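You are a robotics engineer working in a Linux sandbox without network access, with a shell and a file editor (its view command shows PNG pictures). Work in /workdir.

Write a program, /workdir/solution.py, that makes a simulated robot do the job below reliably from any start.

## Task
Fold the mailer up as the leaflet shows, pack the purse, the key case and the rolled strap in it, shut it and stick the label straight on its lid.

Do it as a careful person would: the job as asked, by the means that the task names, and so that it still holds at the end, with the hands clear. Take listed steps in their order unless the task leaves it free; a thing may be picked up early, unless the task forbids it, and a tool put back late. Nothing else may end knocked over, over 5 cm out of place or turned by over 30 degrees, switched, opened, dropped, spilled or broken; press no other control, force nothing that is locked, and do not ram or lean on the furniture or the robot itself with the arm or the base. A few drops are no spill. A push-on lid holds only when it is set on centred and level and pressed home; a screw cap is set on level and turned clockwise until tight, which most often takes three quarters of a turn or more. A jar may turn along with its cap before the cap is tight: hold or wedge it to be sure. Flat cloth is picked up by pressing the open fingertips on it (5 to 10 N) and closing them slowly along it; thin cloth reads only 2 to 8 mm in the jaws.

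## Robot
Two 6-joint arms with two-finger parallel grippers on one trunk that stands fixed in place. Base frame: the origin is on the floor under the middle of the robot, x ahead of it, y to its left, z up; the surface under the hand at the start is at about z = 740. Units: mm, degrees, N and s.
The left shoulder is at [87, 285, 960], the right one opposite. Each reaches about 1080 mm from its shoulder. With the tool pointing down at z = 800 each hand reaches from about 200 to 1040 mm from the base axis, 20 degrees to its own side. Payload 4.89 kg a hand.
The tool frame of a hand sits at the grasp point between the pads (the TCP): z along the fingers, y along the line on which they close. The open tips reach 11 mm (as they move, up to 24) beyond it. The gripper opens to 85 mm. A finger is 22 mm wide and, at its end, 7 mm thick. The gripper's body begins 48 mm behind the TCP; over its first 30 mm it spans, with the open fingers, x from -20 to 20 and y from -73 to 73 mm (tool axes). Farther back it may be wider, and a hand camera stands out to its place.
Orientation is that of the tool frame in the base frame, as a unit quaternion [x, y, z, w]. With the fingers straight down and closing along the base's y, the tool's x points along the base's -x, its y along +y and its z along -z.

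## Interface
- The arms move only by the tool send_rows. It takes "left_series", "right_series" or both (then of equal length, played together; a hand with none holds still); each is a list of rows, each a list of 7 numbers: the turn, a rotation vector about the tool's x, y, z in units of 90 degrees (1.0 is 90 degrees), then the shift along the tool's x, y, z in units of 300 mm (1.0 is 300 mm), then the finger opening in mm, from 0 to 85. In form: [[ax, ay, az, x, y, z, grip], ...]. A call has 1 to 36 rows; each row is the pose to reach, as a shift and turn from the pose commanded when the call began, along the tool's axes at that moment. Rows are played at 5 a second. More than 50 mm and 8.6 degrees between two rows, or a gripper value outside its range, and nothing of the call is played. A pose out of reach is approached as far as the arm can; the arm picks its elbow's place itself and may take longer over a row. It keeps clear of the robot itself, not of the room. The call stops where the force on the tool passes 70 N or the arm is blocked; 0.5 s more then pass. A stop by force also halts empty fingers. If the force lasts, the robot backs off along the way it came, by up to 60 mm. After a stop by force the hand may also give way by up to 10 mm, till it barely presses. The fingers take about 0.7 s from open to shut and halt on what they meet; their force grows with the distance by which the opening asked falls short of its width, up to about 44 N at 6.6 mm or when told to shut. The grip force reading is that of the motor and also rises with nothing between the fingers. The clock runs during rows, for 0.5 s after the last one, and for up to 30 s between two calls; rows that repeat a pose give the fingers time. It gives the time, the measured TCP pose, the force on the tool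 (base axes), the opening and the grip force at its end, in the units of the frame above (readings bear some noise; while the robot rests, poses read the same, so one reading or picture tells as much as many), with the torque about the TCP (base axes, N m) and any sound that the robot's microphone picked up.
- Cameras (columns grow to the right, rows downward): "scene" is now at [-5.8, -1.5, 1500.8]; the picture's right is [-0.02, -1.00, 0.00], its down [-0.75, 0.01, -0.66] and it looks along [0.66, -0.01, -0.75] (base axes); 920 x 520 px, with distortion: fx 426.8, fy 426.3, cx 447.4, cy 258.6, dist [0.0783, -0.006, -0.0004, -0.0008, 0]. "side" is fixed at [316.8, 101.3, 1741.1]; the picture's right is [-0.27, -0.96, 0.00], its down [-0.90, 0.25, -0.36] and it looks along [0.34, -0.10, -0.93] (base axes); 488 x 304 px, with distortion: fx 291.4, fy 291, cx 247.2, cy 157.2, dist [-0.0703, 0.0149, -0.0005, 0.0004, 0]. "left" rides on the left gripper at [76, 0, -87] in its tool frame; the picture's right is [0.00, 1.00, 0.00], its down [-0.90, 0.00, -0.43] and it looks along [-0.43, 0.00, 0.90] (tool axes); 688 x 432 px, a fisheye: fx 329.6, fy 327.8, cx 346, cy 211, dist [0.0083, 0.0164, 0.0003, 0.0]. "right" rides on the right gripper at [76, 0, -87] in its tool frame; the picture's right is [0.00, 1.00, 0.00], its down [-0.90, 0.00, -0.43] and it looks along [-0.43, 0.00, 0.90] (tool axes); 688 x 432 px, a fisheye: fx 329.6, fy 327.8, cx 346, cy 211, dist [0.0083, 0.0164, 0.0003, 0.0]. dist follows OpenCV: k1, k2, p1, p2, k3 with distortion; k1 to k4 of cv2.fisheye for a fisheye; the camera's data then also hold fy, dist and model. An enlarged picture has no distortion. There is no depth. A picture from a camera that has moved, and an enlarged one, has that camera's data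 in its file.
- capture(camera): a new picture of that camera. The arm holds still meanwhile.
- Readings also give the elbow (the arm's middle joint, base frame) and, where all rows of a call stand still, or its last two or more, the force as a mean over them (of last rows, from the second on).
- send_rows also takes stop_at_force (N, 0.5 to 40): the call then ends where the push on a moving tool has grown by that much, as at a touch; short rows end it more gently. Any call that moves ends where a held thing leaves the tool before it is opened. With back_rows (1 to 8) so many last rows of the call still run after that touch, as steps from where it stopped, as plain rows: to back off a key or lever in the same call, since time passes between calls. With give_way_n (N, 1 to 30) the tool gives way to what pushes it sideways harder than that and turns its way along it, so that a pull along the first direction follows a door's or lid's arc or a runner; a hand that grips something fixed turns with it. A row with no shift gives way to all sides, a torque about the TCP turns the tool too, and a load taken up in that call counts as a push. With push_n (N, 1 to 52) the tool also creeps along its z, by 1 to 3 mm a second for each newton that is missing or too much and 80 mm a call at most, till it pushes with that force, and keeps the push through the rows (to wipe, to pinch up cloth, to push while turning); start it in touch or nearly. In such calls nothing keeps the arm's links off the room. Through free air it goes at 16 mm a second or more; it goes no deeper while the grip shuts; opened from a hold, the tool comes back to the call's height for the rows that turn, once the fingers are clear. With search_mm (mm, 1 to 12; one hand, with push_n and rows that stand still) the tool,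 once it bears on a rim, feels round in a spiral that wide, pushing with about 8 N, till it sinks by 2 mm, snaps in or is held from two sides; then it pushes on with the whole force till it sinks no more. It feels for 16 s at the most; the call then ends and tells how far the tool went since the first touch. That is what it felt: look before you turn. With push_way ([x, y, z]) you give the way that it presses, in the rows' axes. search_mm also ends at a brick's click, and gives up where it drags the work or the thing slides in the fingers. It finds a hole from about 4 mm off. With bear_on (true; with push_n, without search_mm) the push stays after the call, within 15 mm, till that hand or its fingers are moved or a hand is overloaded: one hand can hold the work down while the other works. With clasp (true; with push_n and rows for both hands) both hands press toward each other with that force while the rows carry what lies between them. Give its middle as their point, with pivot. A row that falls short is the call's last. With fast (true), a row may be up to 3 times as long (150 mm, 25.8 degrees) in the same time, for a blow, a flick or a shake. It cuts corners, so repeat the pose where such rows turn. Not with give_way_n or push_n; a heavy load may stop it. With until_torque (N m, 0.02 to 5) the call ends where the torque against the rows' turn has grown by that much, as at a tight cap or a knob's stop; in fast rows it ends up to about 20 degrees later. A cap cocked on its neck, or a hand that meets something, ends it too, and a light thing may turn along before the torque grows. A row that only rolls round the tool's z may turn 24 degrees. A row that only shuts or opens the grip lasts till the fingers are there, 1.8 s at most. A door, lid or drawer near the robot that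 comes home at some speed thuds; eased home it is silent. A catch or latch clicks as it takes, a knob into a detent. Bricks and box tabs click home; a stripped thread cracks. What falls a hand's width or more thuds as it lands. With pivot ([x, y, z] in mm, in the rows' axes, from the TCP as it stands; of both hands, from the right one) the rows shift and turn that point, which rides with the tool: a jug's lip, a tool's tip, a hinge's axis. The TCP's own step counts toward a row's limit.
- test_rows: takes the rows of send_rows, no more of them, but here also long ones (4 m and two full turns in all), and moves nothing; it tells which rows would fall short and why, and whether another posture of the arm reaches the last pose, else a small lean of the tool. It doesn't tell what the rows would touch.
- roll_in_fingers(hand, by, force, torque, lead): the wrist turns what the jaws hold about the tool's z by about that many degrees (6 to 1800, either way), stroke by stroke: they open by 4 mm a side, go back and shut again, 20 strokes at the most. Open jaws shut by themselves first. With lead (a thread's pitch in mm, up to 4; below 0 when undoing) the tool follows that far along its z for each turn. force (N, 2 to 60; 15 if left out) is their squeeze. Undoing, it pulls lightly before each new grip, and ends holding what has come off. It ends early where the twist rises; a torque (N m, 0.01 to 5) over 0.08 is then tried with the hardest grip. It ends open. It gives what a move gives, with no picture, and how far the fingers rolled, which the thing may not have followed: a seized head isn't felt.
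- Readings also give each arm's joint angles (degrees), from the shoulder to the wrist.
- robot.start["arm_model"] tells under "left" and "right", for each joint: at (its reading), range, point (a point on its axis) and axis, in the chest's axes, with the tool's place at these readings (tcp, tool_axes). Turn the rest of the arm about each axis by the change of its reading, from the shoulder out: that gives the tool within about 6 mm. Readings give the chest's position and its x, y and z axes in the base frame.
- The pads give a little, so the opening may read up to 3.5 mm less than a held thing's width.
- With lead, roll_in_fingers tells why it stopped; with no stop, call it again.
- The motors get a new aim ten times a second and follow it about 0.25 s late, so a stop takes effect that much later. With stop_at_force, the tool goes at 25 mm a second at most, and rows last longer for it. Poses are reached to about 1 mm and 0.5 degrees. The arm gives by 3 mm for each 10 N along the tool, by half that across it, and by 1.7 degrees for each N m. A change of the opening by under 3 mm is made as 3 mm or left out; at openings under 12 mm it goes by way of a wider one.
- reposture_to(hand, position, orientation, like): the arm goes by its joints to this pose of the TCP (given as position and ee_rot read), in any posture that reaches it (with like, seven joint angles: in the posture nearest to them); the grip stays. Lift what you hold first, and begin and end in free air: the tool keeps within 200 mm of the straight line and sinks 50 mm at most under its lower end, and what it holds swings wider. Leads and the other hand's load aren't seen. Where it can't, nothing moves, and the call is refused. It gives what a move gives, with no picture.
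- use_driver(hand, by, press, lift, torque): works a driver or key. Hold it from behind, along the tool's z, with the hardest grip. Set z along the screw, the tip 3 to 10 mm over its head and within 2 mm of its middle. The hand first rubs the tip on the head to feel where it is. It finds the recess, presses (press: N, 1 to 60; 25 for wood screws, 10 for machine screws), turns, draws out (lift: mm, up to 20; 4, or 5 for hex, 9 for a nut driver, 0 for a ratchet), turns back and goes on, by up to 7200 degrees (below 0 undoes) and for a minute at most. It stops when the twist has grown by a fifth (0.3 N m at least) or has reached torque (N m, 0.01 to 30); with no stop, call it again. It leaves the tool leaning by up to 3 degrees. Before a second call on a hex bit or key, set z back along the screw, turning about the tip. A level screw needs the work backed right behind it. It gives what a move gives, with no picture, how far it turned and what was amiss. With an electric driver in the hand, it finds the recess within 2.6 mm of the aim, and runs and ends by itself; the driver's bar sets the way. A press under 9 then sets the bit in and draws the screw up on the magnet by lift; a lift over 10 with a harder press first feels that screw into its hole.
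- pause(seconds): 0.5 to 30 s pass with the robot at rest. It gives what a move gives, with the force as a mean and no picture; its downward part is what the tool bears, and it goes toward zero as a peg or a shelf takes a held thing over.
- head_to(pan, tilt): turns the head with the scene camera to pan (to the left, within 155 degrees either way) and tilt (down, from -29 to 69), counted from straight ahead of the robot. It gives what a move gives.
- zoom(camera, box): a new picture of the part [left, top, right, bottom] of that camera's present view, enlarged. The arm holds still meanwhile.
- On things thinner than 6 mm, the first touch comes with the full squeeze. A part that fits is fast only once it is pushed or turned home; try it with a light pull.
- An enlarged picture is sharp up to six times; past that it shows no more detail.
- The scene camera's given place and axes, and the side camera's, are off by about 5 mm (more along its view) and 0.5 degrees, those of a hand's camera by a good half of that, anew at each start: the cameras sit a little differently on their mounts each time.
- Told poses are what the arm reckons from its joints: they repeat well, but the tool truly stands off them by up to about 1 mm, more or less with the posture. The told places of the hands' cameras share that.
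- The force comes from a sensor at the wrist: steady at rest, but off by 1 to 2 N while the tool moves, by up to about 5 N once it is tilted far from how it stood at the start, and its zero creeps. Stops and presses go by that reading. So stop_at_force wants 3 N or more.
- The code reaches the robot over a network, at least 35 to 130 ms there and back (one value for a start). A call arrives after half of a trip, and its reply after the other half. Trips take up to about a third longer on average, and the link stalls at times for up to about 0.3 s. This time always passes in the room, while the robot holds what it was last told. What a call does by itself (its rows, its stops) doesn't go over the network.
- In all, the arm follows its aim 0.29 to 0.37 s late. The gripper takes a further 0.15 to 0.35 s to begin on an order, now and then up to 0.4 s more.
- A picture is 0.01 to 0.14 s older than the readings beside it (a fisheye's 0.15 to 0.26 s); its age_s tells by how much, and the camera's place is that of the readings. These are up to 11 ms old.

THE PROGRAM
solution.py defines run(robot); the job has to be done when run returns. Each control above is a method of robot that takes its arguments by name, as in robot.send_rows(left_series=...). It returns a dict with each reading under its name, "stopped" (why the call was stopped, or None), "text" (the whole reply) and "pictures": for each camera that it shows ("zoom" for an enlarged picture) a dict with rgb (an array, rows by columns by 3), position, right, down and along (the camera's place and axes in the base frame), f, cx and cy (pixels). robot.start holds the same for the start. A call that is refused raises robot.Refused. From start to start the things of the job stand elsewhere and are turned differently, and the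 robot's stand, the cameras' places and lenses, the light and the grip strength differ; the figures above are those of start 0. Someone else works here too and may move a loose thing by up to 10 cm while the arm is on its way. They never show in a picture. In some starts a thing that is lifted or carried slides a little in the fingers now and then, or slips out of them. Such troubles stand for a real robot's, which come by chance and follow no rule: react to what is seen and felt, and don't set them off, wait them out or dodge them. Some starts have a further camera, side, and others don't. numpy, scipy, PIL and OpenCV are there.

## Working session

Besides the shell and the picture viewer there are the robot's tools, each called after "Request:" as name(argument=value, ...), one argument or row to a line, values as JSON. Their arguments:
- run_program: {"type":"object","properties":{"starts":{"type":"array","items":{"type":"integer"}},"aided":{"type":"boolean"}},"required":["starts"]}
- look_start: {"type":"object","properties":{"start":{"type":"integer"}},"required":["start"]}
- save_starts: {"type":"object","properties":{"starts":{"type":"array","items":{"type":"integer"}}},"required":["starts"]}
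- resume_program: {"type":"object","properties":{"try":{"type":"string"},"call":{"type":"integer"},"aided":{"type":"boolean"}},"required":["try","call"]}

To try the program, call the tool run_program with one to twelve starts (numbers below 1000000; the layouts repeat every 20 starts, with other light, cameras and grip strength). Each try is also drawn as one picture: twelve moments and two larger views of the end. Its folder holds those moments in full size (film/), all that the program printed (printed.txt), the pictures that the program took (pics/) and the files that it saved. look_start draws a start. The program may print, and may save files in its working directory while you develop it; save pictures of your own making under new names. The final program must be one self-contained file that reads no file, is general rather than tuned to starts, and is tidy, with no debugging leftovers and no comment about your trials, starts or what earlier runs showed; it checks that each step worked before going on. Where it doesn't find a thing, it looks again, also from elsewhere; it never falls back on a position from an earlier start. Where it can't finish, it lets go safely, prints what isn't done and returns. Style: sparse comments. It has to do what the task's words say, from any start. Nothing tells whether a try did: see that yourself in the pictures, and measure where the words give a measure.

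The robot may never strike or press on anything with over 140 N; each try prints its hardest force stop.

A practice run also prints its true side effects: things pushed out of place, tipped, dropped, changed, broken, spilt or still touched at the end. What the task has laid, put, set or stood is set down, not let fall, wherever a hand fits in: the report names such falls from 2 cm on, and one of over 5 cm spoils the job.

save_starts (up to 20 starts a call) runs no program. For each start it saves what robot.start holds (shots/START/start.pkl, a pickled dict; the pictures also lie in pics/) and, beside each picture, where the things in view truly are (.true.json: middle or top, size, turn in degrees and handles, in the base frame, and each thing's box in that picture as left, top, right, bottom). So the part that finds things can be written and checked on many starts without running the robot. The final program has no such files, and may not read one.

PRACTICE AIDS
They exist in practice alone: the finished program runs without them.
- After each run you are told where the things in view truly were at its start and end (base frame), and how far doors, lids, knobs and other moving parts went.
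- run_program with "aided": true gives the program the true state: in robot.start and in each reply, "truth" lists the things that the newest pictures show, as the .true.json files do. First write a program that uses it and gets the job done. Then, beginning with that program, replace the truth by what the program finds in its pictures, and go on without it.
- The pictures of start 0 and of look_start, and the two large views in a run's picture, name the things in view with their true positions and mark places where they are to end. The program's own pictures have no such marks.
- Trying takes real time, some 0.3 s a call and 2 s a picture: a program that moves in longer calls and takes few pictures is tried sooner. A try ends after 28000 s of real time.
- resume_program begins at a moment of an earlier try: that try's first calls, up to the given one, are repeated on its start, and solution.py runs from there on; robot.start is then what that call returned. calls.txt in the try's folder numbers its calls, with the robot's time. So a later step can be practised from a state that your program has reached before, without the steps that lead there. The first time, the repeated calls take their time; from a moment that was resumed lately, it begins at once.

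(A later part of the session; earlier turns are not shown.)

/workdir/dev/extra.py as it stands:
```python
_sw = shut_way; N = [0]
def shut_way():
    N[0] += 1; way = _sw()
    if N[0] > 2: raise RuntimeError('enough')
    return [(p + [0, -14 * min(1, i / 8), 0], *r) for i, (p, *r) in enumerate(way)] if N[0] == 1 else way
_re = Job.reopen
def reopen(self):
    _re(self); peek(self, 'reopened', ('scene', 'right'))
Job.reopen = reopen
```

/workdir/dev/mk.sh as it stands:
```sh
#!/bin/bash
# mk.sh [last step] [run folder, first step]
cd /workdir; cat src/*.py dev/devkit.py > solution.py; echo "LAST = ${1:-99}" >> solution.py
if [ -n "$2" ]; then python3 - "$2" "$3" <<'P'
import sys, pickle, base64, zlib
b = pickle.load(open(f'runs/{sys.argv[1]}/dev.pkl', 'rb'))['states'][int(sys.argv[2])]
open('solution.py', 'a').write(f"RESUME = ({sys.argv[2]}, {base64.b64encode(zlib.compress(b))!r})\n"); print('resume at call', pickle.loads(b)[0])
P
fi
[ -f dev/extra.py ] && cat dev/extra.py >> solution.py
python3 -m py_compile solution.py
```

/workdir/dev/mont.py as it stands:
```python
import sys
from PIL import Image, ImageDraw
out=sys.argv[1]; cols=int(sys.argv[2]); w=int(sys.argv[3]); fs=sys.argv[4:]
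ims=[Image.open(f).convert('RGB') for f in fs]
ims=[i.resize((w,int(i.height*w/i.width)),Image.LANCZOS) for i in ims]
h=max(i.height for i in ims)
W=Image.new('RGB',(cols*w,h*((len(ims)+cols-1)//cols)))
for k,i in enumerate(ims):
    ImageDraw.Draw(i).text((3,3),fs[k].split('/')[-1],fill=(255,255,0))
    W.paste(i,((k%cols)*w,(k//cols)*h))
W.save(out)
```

```bash
cd /workdir && cat src/d_view.py src/e_eyes.py
```

```text
# ---------------------------------------------------------------- pictures

# log(red / green) and log(blue / green) of the colours on the table
HUES = {"grey": (0, 0), "green": (-0.38, -0.24), "teal": (-0.5, 0.08), "wood": (0.12, -0.27), "tan": (0.31, -0.55),
        "orange": (0.62, -0.62), "red": (0.9, -0.2), "blue": (-0.27, 0.36)}


class View:
    """A picture with its camera."""

    def __init__(self, picture, tint=(0.0, 0.0)):
        self.rgb, self.tint = picture["rgb"], np.float32(tint)
        self.position = np.array(picture["position"], float)
        self.axes = np.array([picture[k] for k in ("right", "down", "along")], float)
        self.focal = np.array([picture["f"], picture.get("fy") or picture["f"]], float)
        self.centre = np.array([picture["cx"], picture["cy"]], float)
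        self.dist, self.fisheye = picture.get("dist"), picture.get("model") == "fisheye"
        self.maps = {}

    def corrected(self, fix):
        """The view with its camera shifted (mm) and turned (degrees) in its own axes."""
        view = copy.copy(self)
        view.position = self.position + fix[:3] @ self.axes
        view.axes = cv2.Rodrigues(np.radians(fix[3:]))[0] @ self.axes
        return view

    def project(self, points):
        d = (np.asarray(points, float) - self.position) @ self.axes.T
        k = self.dist
        if self.fisheye:
            r = np.hypot(d[..., 0], d[..., 1]) + 1e-9
            t = np.arctan2(r, d[..., 2])
            q = d[..., :2] * (t * (1 + k[0] * t ** 2 + k[1] * t ** 4 + k[2] * t ** 6 + k[3] * t ** 8) / r)[..., None]
        else:
            q = d[..., :2] / np.maximum(d[..., 2:], 1.0)
            if k is not None:
                a, b = q[..., 0], q[..., 1]
                r2 = np.minimum(a * a + b * b, 4)
                s = 1 + k[0] * r2 + k[1] * r2 ** 2 + k[4] * r2 ** 3
                q = np.stack([a * s + 2 * k[2] * a * b + k[3] * (r2 + 2 * a * a),
                              b * s + k[2] * (r2 + 2 * b * b) + 2 * k[3] * a * b], -1)
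        return q * self.focal + self.centre

    def sample(self, points, image):
        return pick(image, self.project(points))

    def chroma(self):
        level = np.log(cv2.GaussianBlur(self.rgb.astype(np.float32), (0, 0), 0.7) + 15)
        return level[..., ::2] - level[..., 1:2] - self.tint

    def likeness(self, colour):
        """0 to 1 for each pixel."""
        if colour not in self.maps:
            if colour == "white":
                level = self.rgb.min(2).astype(np.float32)
                like = (level / np.percentile(level, 99.7) - 0.55) / 0.3
            else:
                own = np.float32(HUES[colour])
                off = self.chroma() - own
                like = np.min([1 + off @ (own - h) / np.sum((own - h) ** 2)
                               for h in np.float32([h for k, h in HUES.items() if k != colour])], 0)
            self.maps[colour] = np.clip(like, 0, 1).astype(np.float32)
        return self.maps[colour]


def pick(image, pixels):
    """Values of an image at an array of pixel places; zero outside it."""
    q = np.clip(pixels, -9, 9999).astype(np.float32)
    out = cv2.remap(image, q if q.ndim == 3 else q.reshape(1, -1, 2), None, cv2.INTER_LINEAR)
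    return out.reshape(q.shape[:-1] + out.shape[2:])


def grid(xs, ys, z):
    X, Y = np.meshgrid(xs, ys, indexing="ij")
    return np.stack([X, Y, np.full(X.shape, float(z))], -1)


def paint(shape, outlines):
    mask = np.zeros(shape[:2], np.uint8)
    for outline in outlines:
        cv2.fillPoly(mask, [np.int32(np.clip(outline, -9999, 9999) * 8)], 1, shift=3)
    return mask


# ---------------------------------------------------------------- shapes, and finding them

def beaded(outline, pitch=3.0):
    """Points along a closed outline."""
    outline = np.array(outline, float)
    return np.vstack([np.linspace(a, b, int(np.linalg.norm(b - a) / pitch) + 1, endpoint=False)
                      for a, b in zip(outline, np.roll(outline, -1, 0))])


def oblong(long, wide, radius=0.1):
    arc = np.radians(np.linspace(0, 90, 7 if radius > 1 else 1))
    return beaded([(s * (long / 2 - radius) + radius * np.cos(a + n * np.pi / 2),
                    t * (wide / 2 - radius) + radius * np.sin(a + n * np.pi / 2))
                   for n, (s, t) in enumerate([(1, 1), (-1, 1), (-1, -1), (1, -1)]) for a in arc], 2.0)


RIMS = {name: beaded(panel[3]) for name, panel in NET.items()}


def placed(place, points):
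    return np.asarray(points, float) @ turn(UP, place[2]).T + [place[0], place[1], TABLE]


def prism(outline, *heights):
    """A shape gives its faces in the base frame for a place (x, y, yaw) and an eye."""
    faces = [np.c_[outline, np.full(len(outline), h)] for h in heights]
    return lambda place, eye: [placed(place, face) for face in faces]


def mailer(folds, free=(), panels=tuple(NET)):
    """The green faces of the mailer; the angles of the free folds follow x, y and yaw in the place."""
    def faces(place, eye):
        now = {**folds, **dict(zip(free, place[3:]))}
        Q, origin = turn(UP, place[2]), placed(place, [0, 0, 0])
        out = []
        for name in panels:
            P, t = panel_pose(name, now)
            P, t = Q @ P, Q @ t + origin
            out.append(RIMS[name] @ P[:, :2].T + t + P[:, 2] * np.sign((eye - t) @ P[:, 2]) * CARD / 2)
        return out
    return faces


def search(view, colour, shape, around, span, yaws, step, height=0.0, alone=True):
    """The place within `span` at which a shape's silhouette best covers a colour, and its score (up to 1)."""
    def cast(faces):
        z = TABLE + height - view.position[2]
        return [(view.position + (f - view.position) * z / (f[:, 2:] - view.position[2]))[:, :2] - around[:2]
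                for f in faces]

    outlines = [cast(shape([*around[:2], yaw, *around[3:]], view.position)) for yaw in yaws]
    half = int(max(np.abs(f).max() for faces in outlines for f in faces) / step) + 5
    xs, ys = (np.arange(-n, n + 1) * step for n in (np.broadcast_to(span, 2) / step).astype(int) + half)
    top = view.sample(grid(around[0] + xs, around[1] + ys, TABLE + height), view.likeness(colour))
    best = (None, -1)
    for yaw, faces in zip(yaws, outlines):
        body = paint((2 * half + 1,) * 2, [f[:, ::-1] / step + half for f in faces])
        band = cv2.dilate(body, np.ones((7, 7), np.uint8)) - body
        scores = cv2.matchTemplate(top, np.float32(body / body.sum() - alone * band / band.sum()), cv2.TM_CCORR)
        _, score, _, (j, i) = cv2.minMaxLoc(scores)
        if score > best[1]:
            best = (np.array([around[0] + xs[i + half], around[1] + ys[j + half], yaw, *around[3:]]), score)
    return best


def find_edges(view, colour, faces, reach):
    """Pairs silhouette points with the colour's edges within `reach` mm. Gives the misfit (mm) as a function of
    the view and the faces, and the number of points looked at."""
    outlines = [view.project(f) for f in faces]
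    mask = paint(view.rgb.shape, outlines)
    normals = []
    for q in outlines:
        along = np.roll(q, -1, 0) - np.roll(q, 1, 0)
        across = along[:, ::-1] * [1, -1] / (np.linalg.norm(along, axis=1, keepdims=True) + 1e-9)
        normals.append(across * np.sign(np.sum(across * (q - q.mean(0)))))
    q, normals = np.vstack(outlines), np.vstack(normals)
    scale = view.focal[0] / np.linalg.norm(faces[0].mean(0) - view.position)
    wide, far = max(2, int(1.2 * scale)), int(reach * scale) + 1
    free = ~pick(mask, q[:, None] + normals[:, None] * np.arange(2, 2 * wide + 3)[:, None]).any(1)
    shown = ((q > 2 * wide) & (q < np.array(mask.shape[::-1]) - 2 * wide)).all(1)
    chosen = np.flatnonzero(free & shown)
    if not len(chosen):
        return (lambda view, faces: np.zeros(0)), 1
    steps = np.arange(-far - wide, far + wide + 1)
    sums = np.cumsum(pick(view.likeness(colour), q[chosen, None] + normals[chosen, None] * steps[:, None]), 1)
    drop = (2 * sums[:, wide:-wide] - sums[:, :-2 * wide] - sums[:, 2 * wide:]) / wide
    offsets = steps[wide:-wide] + 0.5
    peak = np.argmax(drop * (1 - 0.3 * np.abs(offsets) / far), 1)
    weight = np.maximum(drop - 0.6 * drop[np.arange(len(peak)), peak, None], 0)
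    weight *= np.abs(np.arange(len(offsets)) - peak[:, None]) <= wide
    good = (drop[np.arange(len(peak)), peak] > 0.35) & (peak > 0) & (peak < len(offsets) - 1)
    kept = chosen[good]
    targets = q[kept] + normals[kept] * (weight[good] @ offsets / weight[good].sum(1))[:, None]
    return (lambda view, faces: np.sum((view.project(np.vstack(faces)[kept]) - targets) * normals[kept], 1) / scale,
            len(chosen))


def solve(errors, x, pull, soft):
    """Robust least squares; `pull` draws each unknown toward zero."""
    for _ in range(2):
        now = errors(x)
        slopes = np.array([errors(x + d) - now for d in np.eye(len(x)) * 0.01]).T / 0.01
        step = np.zeros(len(x))
        for ease in (8, 4, 2, 1, 1, 1):
            weighted = slopes.T / (1 + ((now + slopes @ step) / (soft * ease)) ** 2)
            step = -np.linalg.solve(weighted @ slopes + np.diag(pull ** 2), weighted @ now + pull ** 2 * x)
        x = x + step
    return x


def refine(view, colour, shapes, place, reaches=(8, 3, 2)):
    """Fits the silhouettes of shapes to a colour's edges. Gives their place and the share of them that fits."""
    def errors(at):
        return np.concatenate([misfit(view, shape(at, view.position)) for shape, misfit in zip(shapes, misfits)])

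    place = np.array(place, float)
    for reach in reaches:
        misfits, counts = zip(*(find_edges(view, colour, shape(place, view.position), reach) for shape in shapes))
        place += solve(lambda d: errors(place + d), 0 * place, 0 * place + 0.1, reach / 3)
    return place, np.sum(np.abs(errors(place)) < 1.2) / sum(counts)


def fold_angle(view, place, folds, name):
    """The angle at which a panel's brown cut edge shows, or None."""
    scale = view.focal[0] / np.linalg.norm(placed(place, UP) - view.position)
    redness = cv2.GaussianBlur(view.chroma()[..., 0], (0, 0), 0.6 * scale)
    lines = cv2.morphologyEx(redness, cv2.MORPH_TOPHAT, np.ones((2 * int(3 * scale) + 1,) * 2, np.uint8))
    lines = cv2.GaussianBlur(np.minimum(lines, 0.4), (0, 0), scale)
    rim = RIMS[name]
    along = np.roll(rim, -1, 0) - rim
    rim = rim[(np.abs(along[:, 0]) > np.abs(along[:, 1])) & (np.abs(rim[:, 1]) > abs(rim[:, 1].mean()))]
    angles = np.arange(-40, 130, 2)
    poses = [panel_pose(name, {**folds, name: angle}) for angle in angles]
    scores = [view.sample(placed(place, rim @ P[:, :2].T + t), lines).mean() for P, t in poses]
    return angles[np.argmax(scores)] if max(scores) > 0.07 else None


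def lid_angle(view, place, folds):
    """The angle at which the lid best fills the green of a view from the side."""
    def misfit(angle):
        faces = mailer({**folds, "lid": angle, "tuck": np.interp(angle, [62, 70], [48, 92])})(place, view.position)
        return np.abs(paint(view.rgb.shape, map(view.project, faces)) - view.likeness("green")).mean()
    return min(range(-9, 91, 3), key=misfit)


class Eyes:
    """Takes pictures, with each camera's mounting error and colour cast taken out."""

    def __init__(self, rig):
        self.rig = rig
        self.fix = {c: np.zeros(6) for c in ("scene", *HANDS)}
        self.tint = {c: np.zeros(2) for c in self.fix}
        self.whole = {c: View(rig.robot.start["pictures"][c]) for c in self.fix}
        self.mount = {}
        for hand in HANDS:
            p, R = rig.measured(hand)
            self.mount[hand] = R.T @ (self.whole[hand].position - p), self.whole[hand].axes @ R

    def taken(self, camera, reply, key):
        self.rig.note(reply)
        return View(reply["pictures"][key], self.tint[camera]).corrected(self.fix[camera])

    def capture(self, camera):
        reply = self.rig.robot.capture(camera=camera)
        self.whole[camera] = View(reply["pictures"][camera])
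        return self.taken(camera, reply, camera)

    def zoom(self, camera, points, margin=20):
        """An enlarged picture of some points in the base frame."""
        whole = self.whole[camera]
        if camera in HANDS:
            p, R = self.rig.measured(camera)
            whole.position, whole.axes = p + R @ self.mount[camera][0], self.mount[camera][1] @ R.T
        around = np.vstack([np.asarray(points) + d for d in np.r_[np.eye(3), -np.eye(3)] * margin])
        q, size = whole.corrected(self.fix[camera]).project(around), np.array(whole.rgb.shape[1::-1])
        low = np.clip(q.min(0), 0, size - 40)
        box = [int(x) for x in (*low, *np.clip(q.max(0), low + 40, size))]
        return self.taken(camera, self.rig.robot.zoom(camera=camera, box=box), "zoom")

    def balance(self, camera, view, bare):
        """Takes the colour at most of some points on the table as grey."""
        hues = view.sample(bare.reshape(-1, 3), view.chroma())
        hues = hues[hues.any(1)]
        gaps = np.abs(hues - np.median(hues, 0)).max(1)
        self.tint[camera] = view.tint + np.median(hues[gaps <= np.median(gaps)], 0)
        view.tint, view.maps = np.float32(self.tint[camera]), {}

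    def calibrate(self, looks, place):
        """Fits the mounting errors to views of the flat blank. False where the views disagree."""
        blank, eye, n = mailer({}), looks[0][1].position, len(looks)
        own = [list(self.fix).index(camera) for camera, _ in looks]
        # Unknowns: a small error for each look, one for each mount, the blank's place and each look's edge blur.
        doubt = np.array([[0.6] * 3 + [0.08] * 3] * n + [[5, 5, 8] + [0.5] * 3] + [[2.5] * 3 + [0.3] * 3] * 2)

        def unpack(x):
            fixes = x[:doubt.size].reshape(-1, 6) * doubt
            views = [view.corrected(fixes[i] + fixes[n + own[i]]) for i, (_, view) in enumerate(looks)]
            return views, blank(place + x[doubt.size:-n], eye), fixes[n:]

        def errors(x):
            views, faces, _ = unpack(x)
            return np.concatenate([misfit(view, faces) + blur for view, misfit, blur in zip(views, misfits, x[-n:])])

        x = np.zeros(doubt.size + 3 + n)
        misfits = []
        for _, view in looks:
            rough = search(view, "green", blank, place, 36, [place[2]], 3, CARD)[0]
            rough = refine(view, "green", [blank], rough, (8, 6))[0]
            misfits.append(find_edges(view, "green", blank(rough, eye), 7)[0])
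        for soft in (2, 0.8):
            x = solve(errors, x, np.r_[np.ones(doubt.size), np.full(3 + n, 0.01)], soft)
            views, faces, fixes = unpack(x)
            misfits, counts = zip(*(find_edges(view, "green", faces, 3) for view in views))
        shares = [np.sum(np.abs(misfit(view, faces) + blur) < 1) / count
                  for view, misfit, count, blur in zip(views, misfits, counts, x[-n:])]
        if min(shares) < 0.45 or np.abs(x[:doubt.size]).max() > 4.5:
            return False
        for camera, fix in zip(self.fix, fixes):
            self.fix[camera] = self.fix[camera] + fix
        return True


def table_edge(view, xs, ys):
    """The near edge of the table top as (x where y is 0, slope)."""
    level = np.log(cv2.cvtColor(view.rgb, cv2.COLOR_RGB2GRAY) + np.float32(5))
    best = (-np.inf, None)
    for slope in np.arange(-0.07, 0.07, 0.003):
        points = grid(xs, ys - ys.mean(), TABLE)
        points[..., 0] += slope * points[..., 1]
        across = view.sample(points + [0, ys.mean(), 0], level)
        rise = np.median(across[4:] - across[:-4], axis=1)
        if rise.max() > best[0]:
            best = (rise.max(), (xs[rise.argmax() + 2] - slope * ys.mean(), slope))
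    return best[1]
```

```bash
cd /workdir && cat src/f_ways.py; cat dev/devkit.py; cat dev/sum.py; tail -30 runs/069_start2003/moves.txt; ls runs/069_start2003 runs/069_start2003/pics
```

```text
# ---------------------------------------------------------------- the ways of the fingertips

WALLS = {"front": 90, "back": 90}
ERECT = {**WALLS, **{f"{side} {part}": 90 for side in SIDE.values()
                     for part in ("front ear", "back ear", "outer", "top", "inner")}}
LID_TOP = 56.3


def sweep(name, hinge, angles, at, R, folds=None, **contact):
    """Follows a panel round a crease; `at` and `R` may depend on the angle."""
    def get(value, angle):
        return value(angle) if callable(value) else value
    return [(touching(name, {**(folds or {}), hinge: a}, get(at, a), get(R, a), **contact), get(R, a)) for a in angles]


def about_back(angle, point):
    crease = np.array([0, 54, CARD / 2])
    return crease + turn([-1, 0, 0], angle) @ (point - crease)


def under(start, rise):
    """From beyond the table's edge to just under the card that overhangs it."""
    p, R = start
    return [(p + [0, -36, rise], R, 0), (p + [0, -32, 0], R), (p + [0, 0, -5], R)]


def floor_way(angle):
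    R = stance(0, -10 + angle / 6, -36 + angle / 5)
    return about_back(angle, touching("front", {}, (55, -97), turn([1, 0, 0], angle) @ R)), R


def front_way():
    return sweep("front", "front", np.r_[0:146:8, 151], (50, -97),
                 lambda a: stance(0, np.interp(a, [0, 90], [-10, 8]), np.interp(a, [0, 90, 110, 160], [-36, -40, -40, -25])))


def back_way():
    """Under the raised lid's right side, over the top and down to the back wall itself."""
    rise = sweep("tuck", "back", np.r_[28:131:6], lambda a: (np.interp(a, [40, 90], [64, 50]), 232), stance(0, 40),
                 also=("lid", "right wing"))
    for f in np.arange(1, 9) / 8:
        rise += sweep("back", "back", [128], (50 - 50 * f, 232 - 134 * f), stance(0, 40 - 25 * f, 22 * f),
                      also=("lid", "tuck", "right wing"))
    return rise + sweep("back", "back", np.r_[134:155:5], (0, 98), stance(0, 15, 22))


def low_on_ear(name, folds, R, height, out):
    u, v = np.sign(NET[name][3][0])
    up = height
    for _ in range(3):
        tip = touching(name, folds, (u * out, v * (54 + up)), R)
        up += height - tip[2]
    return tip, R


def front_ear_way(s):
    name = SIDE[s] + " front ear"
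    way = [low_on_ear(name, {**WALLS, name: a}, stance(0, 6 * s), 14, 125) for a in np.r_[-32:171:12.5, 175]]
    p, R = way[0]
    return [(p + [s * 50, -10, 80], R, 0), (p + [s * 20, -10, 0], R), *way, *way[-3:7:-2],
            (way[8][0] + [s * 10, 0, 65], R)]


def back_ear_way(s, back):
    """Pushing low keeps the back wall upright; the wrist leans out to pass the wing."""
    name, knots = SIDE[s] + " back ear", [-10, 15, 35, 60, 90, 140]
    way = [low_on_ear(name, {"back": back, name: a},
                      stance(0, s * np.interp(a, knots, [41, 41, 38, 24, 8, 6]),
                             np.interp(a, knots, [8, -3, -15, -23, -18, -13])),
                      np.interp(a, [60, 140], [12, 7.5]), np.interp(a, [30, 70], [128, 126]))
           for a in np.r_[-7:171:12.5, 178]]
    p, R = way[0]
    return [([s * 175, 30, 100], R), *[(p + d, R) for d in ([s * 32, 24, 60], [s * 15, 24, 12], [0, 24, 0])],
            *way, *way[-3:4:-2], (way[5][0] + [s * 20, -20, 60], way[5][1])]


def raise_way(s):
    way = sweep(SIDE[s] + " inner", SIDE[s] + " outer", np.r_[0:91:7.5, 94],
                lambda a: (s * np.interp(a, [0, 60], [175, 189]), np.interp(a, [0, 60], [-37, -39])),
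                lambda a: stance(0, s * np.interp(a, [0, 60], [-12, 0]), np.interp(a, [0, 60], [-36, -40])))
    return [*under(way[0], 70), *way, *way[-3:4:-2], (way[4][0] + [s * 20, -40, 10], way[4][1])]


def roll_way(s):
    """The outer finger stands the side up and tips its inner wall over the ears."""
    side, way = SIDE[s], []
    for outer, over in [(a, 0) for a in range(30, 91, 10)] + [(90, a) for a in range(10, 101, 10)]:
        folds = {side + " outer": outer, side + " top": 0.55 * over, side + " inner": 0.45 * over}
        a, grip = np.radians(outer), np.interp(outer, [40, 80], [15, 55])
        at = s * (207 - 13 * np.sin(a) + 10 * np.cos(a)), np.interp(outer, [60, 90], [-10, -5])
        way.append((touching(side + " inner", folds, at, stance(), grip, finger=s), stance(), grip))
    return [(way[0][0] + [s * 5, -60, 10], stance(), 15), (way[0][0] + [s * 5, 0, 0], stance()), *way]


def astride(s, gap, lean, depth, grip=None, out=94.8):
    """Jaws round a side wall, the outer pad on its top edge at `depth` from the tip."""
    R = stance(0, s * lean)
    return np.array([s * out, -3, 56]) + R[:, 2] * depth + s * R[:, 1] * gap / 2, R, grip or gap


def on_tuck(angle, back=0):
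    """Jaws on the tuck flap. The lid yields backward as the flap comes down, which keeps the wrist off the table."""
    lid = np.interp(angle, [45, 92], [0, -11])
    R = turn([1, 0, 0], lid + angle) @ stance(90, 40)
    return on_panel("tuck", {**ERECT, "lid": lid, "tuck": angle}, 35, 229) - R[:, 2] * back, R


def wing_way(s):
    knots = [-10, 45, 90, 135, 175]
    return sweep(SIDE[s] + " wing", SIDE[s] + " wing", np.r_[-10:167:12, 172], (s * 117, 156),
                 lambda a: stance(0, s * np.interp(a, knots, [12, 25, 33, 29, 22]),
                                  np.interp(a, knots, [18, 10, -4, -25, -36])), ERECT)


def shut_way():
    """One finger bears on the lid, the other curls the tuck in behind the front wall."""
    way, knots = [], [-3, 0, 15, 30, 45, 50, 55, 62, 70]
    for lid in np.r_[-3, 0:71:5]:
        tuck = np.interp(lid, knots, [42, 50, 68, 86, 106, 114, 117, 117, 111])
        R = stance(90, 0, np.interp(lid, knots, [14, 14, 14, 10, 0, -4, -9, -15, -22]))
        gap = np.interp(lid, [0, 45], [-1, -4.2])
        way.append((touching("tuck", {**ERECT, "lid": lid, "tuck": tuck}, (0, 242.6), R, 40, 1, gap), R, 40))
    return way


def on_lid(angle, lean, along):
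    R = stance(90, 0, lean)
    return touching("lid", {**ERECT, "lid": angle}, (0, 109 + along), R, 64, -1), R, 64


def level(tilt, skew=0):
    """Fingers along +v and `tilt` below level, one above the other."""
    return turn([1, 0, 0], -tilt) @ turn(UP, skew) @ stance(90, 0, -90)


def swept(way):
    """Points that a shut hand passes through on a way."""
    body = [[x, y, -d] for x, y, d in ((0, 62, 100), (0, -62, 100), (-57, 20, 104), (-57, -20, 104), (0, 38, 125),
                                       (0, -38, 125), (100, 13, 104), (100, -13, 104))]
    hand = np.vstack([finger_points(0, 1)[2::12], finger_points(0, -1)[2::12], finger_points(0, 1)[8::36],
                      finger_points(0, -1)[8::36], body])
    return np.vstack([hand @ R.T + tip for tip, R, *_ in way])


def card_points(folds):
    return np.vstack(mailer(folds)([0, 0, 0], UP * 9999))[::3] - UP * TABLE


import time, pickle, base64, sys, zlib, traceback
np.set_printoptions(precision=1, suppress=True, linewidth=200)
LOG = open('log.txt', 'w')
def log(*a): print(*a, file=LOG, flush=True)
class Counted:
    def __init__(s, robot, n=0): s.r, s.n, s.start, s.Refused, s.truth, s.peak = robot, n, robot.start, robot.Refused, {}, 0
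    def __getattr__(s, k):
        def call(**kw):
            s.n += 1
            out = getattr(s.r, k)(**kw)
            if 'truth' in out and k in ('zoom', 'capture'): s.truth = {t['name']: t for t in out['truth']}; TRUTHS.append((s.n, k, kw.get('camera'), s.truth))
            for l in out['text'].split('\n'):
                if l.startswith('heard') or 'short' in l or (k == 'send_rows' and out.get('stopped') and 'stopped' in l.lower() and not l.startswith('stops so')): log(f'    #{s.n} >', l[:230 if 'short' in l else 90])
            return out
        return call
TRUTHS, LOOKS = [], []
SHARE = [0]
_refine = refine
def refine(*a, **k):
    out = _refine(*a, **k); SHARE[0] = max(SHARE[0], out[1]); return out
_fold_angle = fold_angle
def fold_angle(*a):
    out = _fold_angle(*a); log('  angle', a[-1], out); return out
_lid_angle = lid_angle
def lid_angle(*a):
    out = _lid_angle(*a); log('  angle lid', out); return out
def peek(job, tag, cams=('scene',), keys=('lid', 'tuck', 'back wall', 'front wall')):
    rig = job.rig; T = {}
    for c in cams:
        job.eyes.zoom(c, placed(rig.place, [[0, 0, 60]]), 110); T.update(job.robot.truth)
    job.robot.truth = T
    log(tag, 'box', true_local(job, 'mailer'), *[f"{h[0].upper()}{rig.tip(h, True)}F{rig.force(h)}w{rig.width(h):.1f}" for h in HANDS], hinges({k: v for k, v in T.items() if any(x in k for x in keys)}))
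def true_local(job, name):
    t = job.robot.truth.get(name)
    if not t: return None
    sh, yaw = job.rig.local(np.array([*t['centre'][:2], t['yaw']])); return np.r_[sh[:2], t['centre'][2] - TABLE, yaw, t.get('tilt', 0)]
_sight = Job.sight
def sight(self, item, place, rest, *a):
    out = _sight(self, item, place, rest, *a); name = [k for k, v in ITEMS.items() if v is item][0]; sh, yaw = self.rig.local(out[0])
    log(f'  sight#{self.robot.n} {name} rest{rest:.0f}', np.r_[sh[:2], yaw], f'sh{out[1]:.2f} true', true_local(self, name), 'from', self.rig.local(place)[0][:2]); return out
Job.sight = sight
_sl = Job.sight_label
def sight_label(self, *a):
    out = _sl(self, *a); log(f'  label#{self.robot.n} {a[0]}', out[0][:2], f'{out[1]:.1f} sh{out[2]:.2f} true', true_local(self, 'label')); return out
Job.sight_label = sight_label
_print = print
def print(*a, **k):
    if 'file' not in k: log(*a)
    _print(*a, **k)
def ab(n): return ''.join(w[0] for w in n.split()[1:]) if n != 'mailer lid' else 'lid'
def hinges(T): return ' '.join(f"{ab(n)}={t['now']:.0f}" for n, t in sorted(T.items()) if 'now' in t and abs(t['now']) > 1.6)
_look = Job.look
def look(self):
    free = [n for n in ("front", "back", "left outer", "right outer", "tuck") if n in self.folds and n not in self.locked]
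    SHARE[0] = 0
    try: return _look(self)
    finally:
        T = self.robot.truth; m = T.get('mailer'); r = self.rig
        err = np.r_[-r.local(np.array([*m['centre'][:2], m['yaw']]))[0][:2], wrap(r.place[2] - m['yaw'])] if m else ''
        LOOKS.append(dict(n=self.robot.n, step=STEP[0], folds=dict(self.folds), place=r.place, free=free, truth=T, fix=dict(self.eyes.fix), tint=dict(self.eyes.tint), npic=len(TRUTHS)))
        log(f"  look#{self.robot.n} {sys._getframe(1).f_code.co_name} {r.place} err{err} sh{SHARE[0]:.2f}", *[f'{k[0]}~{self.folds[k]:.0f}' for k in free], f"t{m['tilt']}" if m and m['tilt'] else '', '|', hinges(T))
Job.look = look
_move = Rig.move
def move(self, paths, **kw):
    try: return _move(self, paths, **kw)
    finally:
        f = sys._getframe(1)
        while f.f_code.co_name in ('go', 'shift', 'bear', 'press', 'lift', 'in_table_frame', 'bring'): f = f.f_back
        print(f"#{self.robot.n} t{self.reply['clock']:.0f} {f.f_code.co_name}:{f.f_lineno}", *[f"{h[0].upper()}{self.tip(h, True).round()}F{self.force(h)}w{self.width(h):.1f}" for h in paths], file=MOVES, flush=True)
Rig.move = move
MOVES = open('moves.txt', 'w')
STEP = [0]; STATES = {}
def freeze(job):
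    d = {k: v for k, v in job.__dict__.items() if k not in ('robot', 'rig', 'eyes')}
    r = {k: v for k, v in job.rig.__dict__.items() if k != 'robot'}; r['reply'] = {k: v for k, v in r['reply'].items() if k not in ('pictures', 'truth', 'arm_model')}
    e = {k: v for k, v in job.eyes.__dict__.items() if k not in ('rig', 'whole')}
    w = {c: ({k: x for k, x in v.__dict__.items() if k not in ('rgb', 'maps')}, v.rgb.shape) for c, v in job.eyes.whole.items()}
    return pickle.dumps((job.robot.n, d, r, e, w))
def thaw(robot, blob):
    n, d, r, e, w = pickle.loads(blob)
    job, rig, eyes = Job.__new__(Job), Rig.__new__(Rig), Eyes.__new__(Eyes)
    robot = Counted(robot, n); job.skew = None; job.__dict__.update(d, robot=robot, rig=rig, eyes=eyes); rig.__dict__.update(r, robot=robot); eyes.__dict__.update(e, rig=rig, whole={})
    for c, (x, shape) in w.items():
        v = eyes.whole[c] = View.__new__(View); v.__dict__.update(x, rgb=np.zeros(shape, np.uint8), maps={})
    return job
RESUME, LAST = None, 99
def run(robot):
    first, job = (RESUME[0], thaw(robot, zlib.decompress(base64.b64decode(RESUME[1])))) if RESUME else (0, Job(Counted(robot)))
    try:
        for i, (name, step, *args) in enumerate(job.steps()):
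            if i < first: continue
            STEP[0] = i; STATES[i] = freeze(job)
            if i > LAST: break
            log(f"== {i} {name} call {job.robot.n} t{job.rig.reply['clock']:.0f}")
            if not job.attempt(name, step, *args): log('GAVE UP'); break
        else: log('DONE', job.rig.reply['clock'])
    except Exception as e:
        log('TROUBLE', job.robot.n, repr(e), traceback.format_exc().split('\n')[-5:-2] if not isinstance(e, Trouble) else '')
        job.eyes.zoom('scene', placed(job.rig.place, [[0, 20, 50]]), 200); log(hinges(job.robot.truth))
    finally:
        pickle.dump(dict(states=STATES, looks=LOOKS, truths=TRUTHS), open('dev.pkl', 'wb'))
import sys,glob,re
for d in sorted(glob.glob(f'/workdir/runs/{sys.argv[1]}_*')):
    T=open(d+'/log.txt').read(); L=T.split('\n'); E=[[abs(float(x)) for x in m.split()] for m in re.findall(r'err\[([^\]]*)\]','\n'.join(L[3:]))]
    print('##',d.split('/')[-1],'err',[max(c) for c in zip(*E)],'share',min(re.findall(r'look.* sh([\d.]+)',T) or ['-']),'|',' '.join(re.findall(r"angle .* (\w+)",T)))
    step=''
    for i,l in enumerate(L):
        if l.startswith('=='): step=l
        if re.search('TROUBLE|GAVE|DONE|thud|Trying|Taking|limit|blocked'+('|'+sys.argv[2] if len(sys.argv)>2 else ''),l): print(' ',step[3:5],re.sub(r' +',' ',l)[:200])
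#200 t489 shut:1176 R[  1. -41.  70.]F[ 0.9 -3.4  2.7]w41.2
#201 t491 shut:1178 R[  1. -42.  67.]F[ 0.6 -0.4  2.2]w64.5
#202 t494 shut:1179 R[  1. -52.  43.]F[ 3.4 -3.4 20.1]w67.2
#205 t511 shut:1183 R[200. -80. 130.]F[ 0.5 -0.   0.1]w0.0 L[-201.  -80.  130.]F[ 0.1  0.3 -0.1]w0.0
#208 t514 withdraw:1319 L[-201.  -84.  199.]F[ 0.   0.3 -0.6]w0.0 R[199. -84. 200.]F[ 0.4  0.1 -0.5]w0.0
#209 t515 park:769 L[-201.  -84.  240.]F[ 0.2  0.1 -0.7]w0.0 R[199. -83. 240.]F[0.7 0.2 0.1]w0.0
#210 t517 park:770 L[-420.  541.  310.]F[-0.2  0.1 -0.1]w0.0 R[420. 540. 309.]F[-0.1 -0.3 -0.1]w0.0
#211 t518 park:769 L[-412.   40.  310.]F[-0.2  0.3 -0.1]w0.0 R[427.  14. 309.]F[ 0.8 -0.1  0. ]w0.0
#212 t519 park:770 L[-420.  541.  310.]F[ 0.3  0.2 -0.4]w0.0 R[420. 541. 309.]F[0.7 0.2 0. ]w0.0
#217 t525 reopen:1155 R[ -0. -94. 200.]F[ 0.8 -0.4  0.4]w0.0
#218 t528 reopen:1156 L[-92.   0.  61.]F[-0.2  0.2  0. ]w0.0
#219 t530 reopen:1156 L[-92.   0.  57.]F[-1.5 -5.1 20.4]w0.0
#220 t538 reopen:1157 R[200. -81. 130.]F[ 0.6 -0.3  0.6]w0.0
#221 t540 reopen:1158 L[-201.  -81.  128.]F[ 0.   0.5 -0.6]w0.0
#225 t546 shut:1170 R[  0.  74. 204.]F[ 0.4 -0.   0.1]w39.5 L[-2. 58. 32.]F[-1.5  0.9  0.1]w0.0
#226 t552 shut:1173 R[ -0. -11.  98.]F[1.  0.4 2. ]w39.5
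#227 t554 shut:1176 R[ -1. -22.  73.]F[0.6 0.7 2.9]w39.5
#228 t556 shut:1178 R[ -1. -40.  69.]F[0.8 0.3 2.3]w64.5
#229 t559 shut:1179 R[ -1. -49.  44.]F[ 2.9 -2.3 17.5]w67.5
#232 t576 shut:1183 R[200. -80. 131.]F[0.5 0.1 0.4]w0.0 L[-200.  -80.  130.]F[ 0.2  0.4 -0.1]w0.0
#235 t579 withdraw:1319 L[-201.  -83.  200.]F[ 0.4  0.2 -0.5]w0.0 R[199. -85. 201.]F[ 0.2  0.2 -0.3]w0.0
#236 t580 park:769 L[-201.  -84.  240.]F[ 0.   0.4 -0.5]w0.0 R[199. -85. 240.]F[ 0.5 -0.3  0.2]w0.0
#237 t582 park:770 L[-421.  540.  310.]F[-0.1  0.4  0.1]w0.0 R[419. 542. 310.]F[ 0.2 -0.5  0.5]w0.0
#238 t583 park:769 L[-413.   37.  310.]F[ 0.1  0.6 -0.5]w0.0 R[426.   9. 310.]F[0.2 0.1 0.7]w0.0
#239 t584 park:770 L[-420.  540.  310.]F[ 0.1  0.4 -0.4]w0.0 R[419. 541. 310.]F[ 0.5 -0.   0.6]w0.0
#244 t591 reopen:1155 R[  1. -95. 200.]F[ 0.5 -0.6  0.5]w0.0
#245 t594 reopen:1156 L[-92.  -1.  62.]F[ 0.1 -0.  -0.1]w0.0
#246 t596 reopen:1156 L[-92.  -0.  56.]F[-4.2 -4.2 19.7]w0.0
#247 t604 reopen:1157 R[201. -79. 130.]F[ 0.3 -0.1  0.9]w0.0
#248 t605 reopen:1158 L[-201.  -81.  128.]F[-0.3  0.6 -0.2]w0.0
runs/069_start2003:
calls.txt
dev.pkl
film
film.png
log.txt
moves.txt
pics
printed.txt
solution.py

runs/069_start2003/pics:
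236_zoom.json
236_zoom.png
238_zoom.json
238_zoom.png
248_zoom.json
248_zoom.png
249_zoom.json
249_zoom.png
255_scene.json
255_scene.png
256_zoom.json
256_zoom.png
257_scene.json
257_scene.png
258_scene.json
258_scene.png
264_zoom.json
264_zoom.png
265_zoom.json
265_zoom.png
266_zoom.json
266_zoom.png
276_zoom.json
276_zoom.png
277_zoom.json
277_zoom.png
284_scene.json
284_scene.png
285_zoom.json
285_zoom.png
286_scene.json
286_scene.png
287_scene.json
287_scene.png
293_zoom.json
293_zoom.png
294_zoom.json
294_zoom.png
295_zoom.json
295_zoom.png
296_zoom.json
296_zoom.png
```

```bash
cd /workdir && cat runs/069_start2003/log.txt | cut -c1-260; python3 dev/mont.py pics/m.png 3 480 runs/069_start2003/pics/{249,264,265,266,276,277}_zoom.png
```

```text
== 20 shut the lid call 195 t470
  look#197 shut [509.6   7.4 -88.2] err[ 0.7  1.6 -0.2] sh0.74 b~86 t~48  | lfe=90 liw=86 llw=95 low=90 lwt=93 rfe=90 riw=86 rlw=94 row=90 rwt=93
    #204 > stopped in row 4 (right hand): the held thing left the tool; the commanded pose is now the
  look#206 shut [513.2   6.6 -88.2] err[ 0.5  1.2 -0.2] sh0.76  | lfe=90 liw=86 llw=95 low=90 lwt=93 rfe=90 riw=86 rlw=94 row=90 rwt=93
  angle lid 54
Trying to shut the lid: the lid hasn't stayed down
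  look#214 find_all [513.2   6.6 -88.2] err[ 0.4  1.2 -0.2] sh0.61  | liw=86 llw=95 low=90 lwt=93 rlw=94 rwt=93
reopened box [-0.4 -1.2  1.   0.2  0. ] L[-200.9  -80.9  128.1]F[ 0.   0.5 -0.6]w0.0 R[200.3 -80.  129.6]F[ 0.5 -0.   0.5]w0.0 llw=95 rlw=94
  look#224 shut [513.5   7.  -88.2] err[ 0.1  1.5 -0.2] sh0.67 b~84 t~37  | lfe=90 liw=86 llw=95 low=90 lwt=93 rfe=90 riw=86 rlw=94 row=90 rwt=93
    #231 > stopped in row 4 (right hand): the held thing left the tool; the commanded pose is now the
  look#233 shut [517.2   6.5 -88. ] err[0.6 1.2 0. ] sh0.77  | lfe=90 liw=86 llw=95 low=90 lwt=93 rfe=90 riw=86 rlw=94 row=90 rwt=93
  angle lid 54
Trying to shut the lid: the lid hasn't stayed down
  look#241 find_all [517.4   6.6 -88. ] err[ 0.5  1.4 -0. ] sh0.60  | liw=86 llw=95 low=90 lwt=93 rlw=94 rwt=93
reopened box [-0.5 -1.4  1.   0.   0. ] L[-201.   -80.6  128.4]F[-0.3  0.6 -0.2]w0.0 R[201.3 -79.1 129.8]F[0.1 0.4 0.5]w0.0 llw=95 rlw=94
  look#251 shut [517.7   6.9 -88. ] err[0.2 1.7 0. ] sh0.69 b~84 t~35  | lfe=90 liw=86 llw=95 low=90 lwt=93 rfe=90 riw=86 rlw=94 row=90 rwt=93
TROUBLE 251 RuntimeError('enough') ['  File "solution.py", line 1455, in shut_way', "    if N[0] > 2: raise RuntimeError('enough')", '                 ^^^^^^^^^^^^^^^^^^^^^^^^^^^^']
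lfe=90 liw=86 llw=95 low=90 lwt=93 rfe=90 riw=86 rlw=94 row=90 rwt=93
```

View /workdir/pics/m.png

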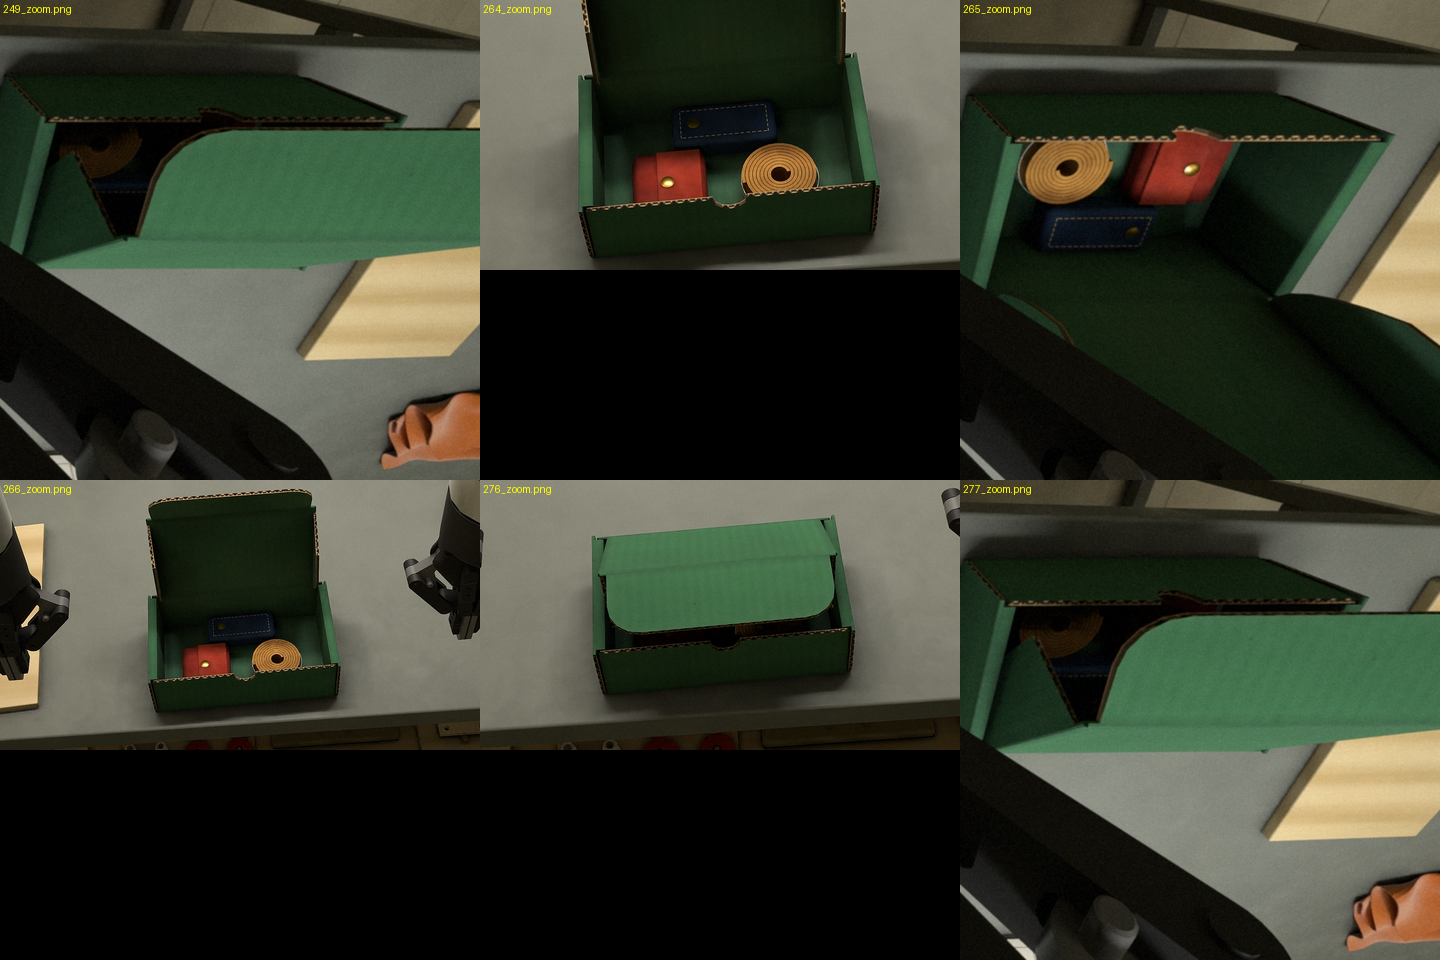

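```bash
cd /workdir && ls runs | tail -12; grep shut runs/065_start2003/moves.txt; cat runs/065_start2003/log.txt | cut -c1-250; ls runs/069_start2003/film
```

```text
061_start8
062_start0
063_start1002
063_start2003
063_start3004
063_start4005
064_start2003
065_start2003
066_start2003
067_start2003
068_start2003
069_start2003
#198 t482 shut:1157 R[  0.  70. 202.]F[ 0.7 -0.   0.6]w40.5 L[ 1. 60. 37.]F[-1.3  1.3 -0.1]w0.0
#199 t486 shut:1160 R[  0. -16.  96.]F[ 1.  -6.7  5.5]w42.0
#200 t487 shut:1163 R[  0. -16.  96.]F[ 0.9 -6.5  5.2]w42.0
#203 t489 shut:1163 R[  1. -18.  90.]F[ 2.4 -5.7  4.7]w41.5
#206 t490 shut:1163 R[  1. -20.  83.]F[ 0.3 -5.1  3.7]w41.5
#209 t491 shut:1163 R[  1. -23.  77.]F[ 0.7 -2.4  2.4]w41.2
#212 t492 shut:1163 R[  1. -26.  71.]F[ 0.7 -2.5  3.3]w42.0
#215 t495 shut:1165 R[  1. -42.  68.]F[0.8 1.1 2.1]w64.5
#216 t498 shut:1166 R[  1. -53.  38.]F[ 2.2 -1.3 10.4]w65.5
#218 t513 shut:1170 R[200. -81. 128.]F[ 0.6 -0.   0.1]w0.0 L[-200.  -80.  130.]F[-0.2  0.6 -0.4]w0.0
== 20 shut the lid call 195 t470
  look#197 shut [509.6   7.3 -88.2] err[ 0.7  1.6 -0.2] sh0.74 b~86 t~48  | lfe=90 liw=86 llw=95 low=90 lwt=93 rfe=90 riw=86 rlw=94 row=90 rwt=93
0 box [-0.6  1.4  1.   0.2  0. ] L[-0.7 61.8 38.1]F[-1.3  5.6  0.1]w0.0 R[  0.3 -16.5  95.6]F[ 0.9 -6.5  5.2]w42.0 bw=91 fw=90 llw=95 lid=55 rlw=94 tf=112
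1 box [-0.6  1.4  1.   0.2  0. ] L[-0.7 61.9 38.1]F[-1.3  5.6 -0.3]w0.0 R[  0.9 -17.6  89.8]F[ 2.4 -5.7  4.7]w41.5 bw=91 fw=90 llw=95 lid=59 rlw=94 tf=116
2 box [-0.6  1.4  1.   0.2  0. ] L[-0.7 61.9 38.2]F[-1.4  6.   0.3]w0.0 R[  0.8 -20.2  83.2]F[ 0.3 -5.1  3.7]w41.5 bw=91 fw=90 llw=95 lid=63 rlw=94 tf=116
3 box [-0.6  1.4  1.   0.2  0. ] L[-0.7 61.6 38.1]F[-1.6  5.   1.3]w0.0 R[  0.8 -23.2  76.8]F[ 0.7 -2.4  2.4]w41.2 bw=91 fw=90 llw=95 lid=64 rlw=94 tf=112
4 box [-0.7  0.4  1.   0.2  0. ] L[-0.6 60.6 38.1]F[-1.2  3.3  0.7]w0.0 R[  0.7 -26.1  70.8]F[ 0.7 -2.5  3.3]w42.0 bw=91 fw=90 llw=95 lid=68 rlw=94 tf=110
  look#219 shut [501.3   6.8 -87.5] err[ 0.2  1.3 -0.5] sh0.74  | lfe=90 liw=86 llw=95 low=90 lwt=93 rfe=90 riw=86 rlw=94 row=90 rwt=93
  angle lid 90
end box [-0.2 -1.3  1.   0.5  0. ] L[-201.1  -69.7  130.1]F[-0.4  0.7 -0.2]w0.0 R[199.3 -75.5 128.5]F[ 0.5 -0.2  0. ]w0.0 llw=95 rlw=94
00_470s.png
01_505s.png
02_519s.png
03_521s.png
04_522s.png
05_552s.png
06_552s.png
07_582s.png
08_584s.png
09_586s.png
10_587s.png
11_607s.png
```

```bash
cd /workdir && mv dev/extra.py dev/extra_spoil.py && cp -r src dev/src_069 && dev/mk.sh && nproc
```

```text
2
```

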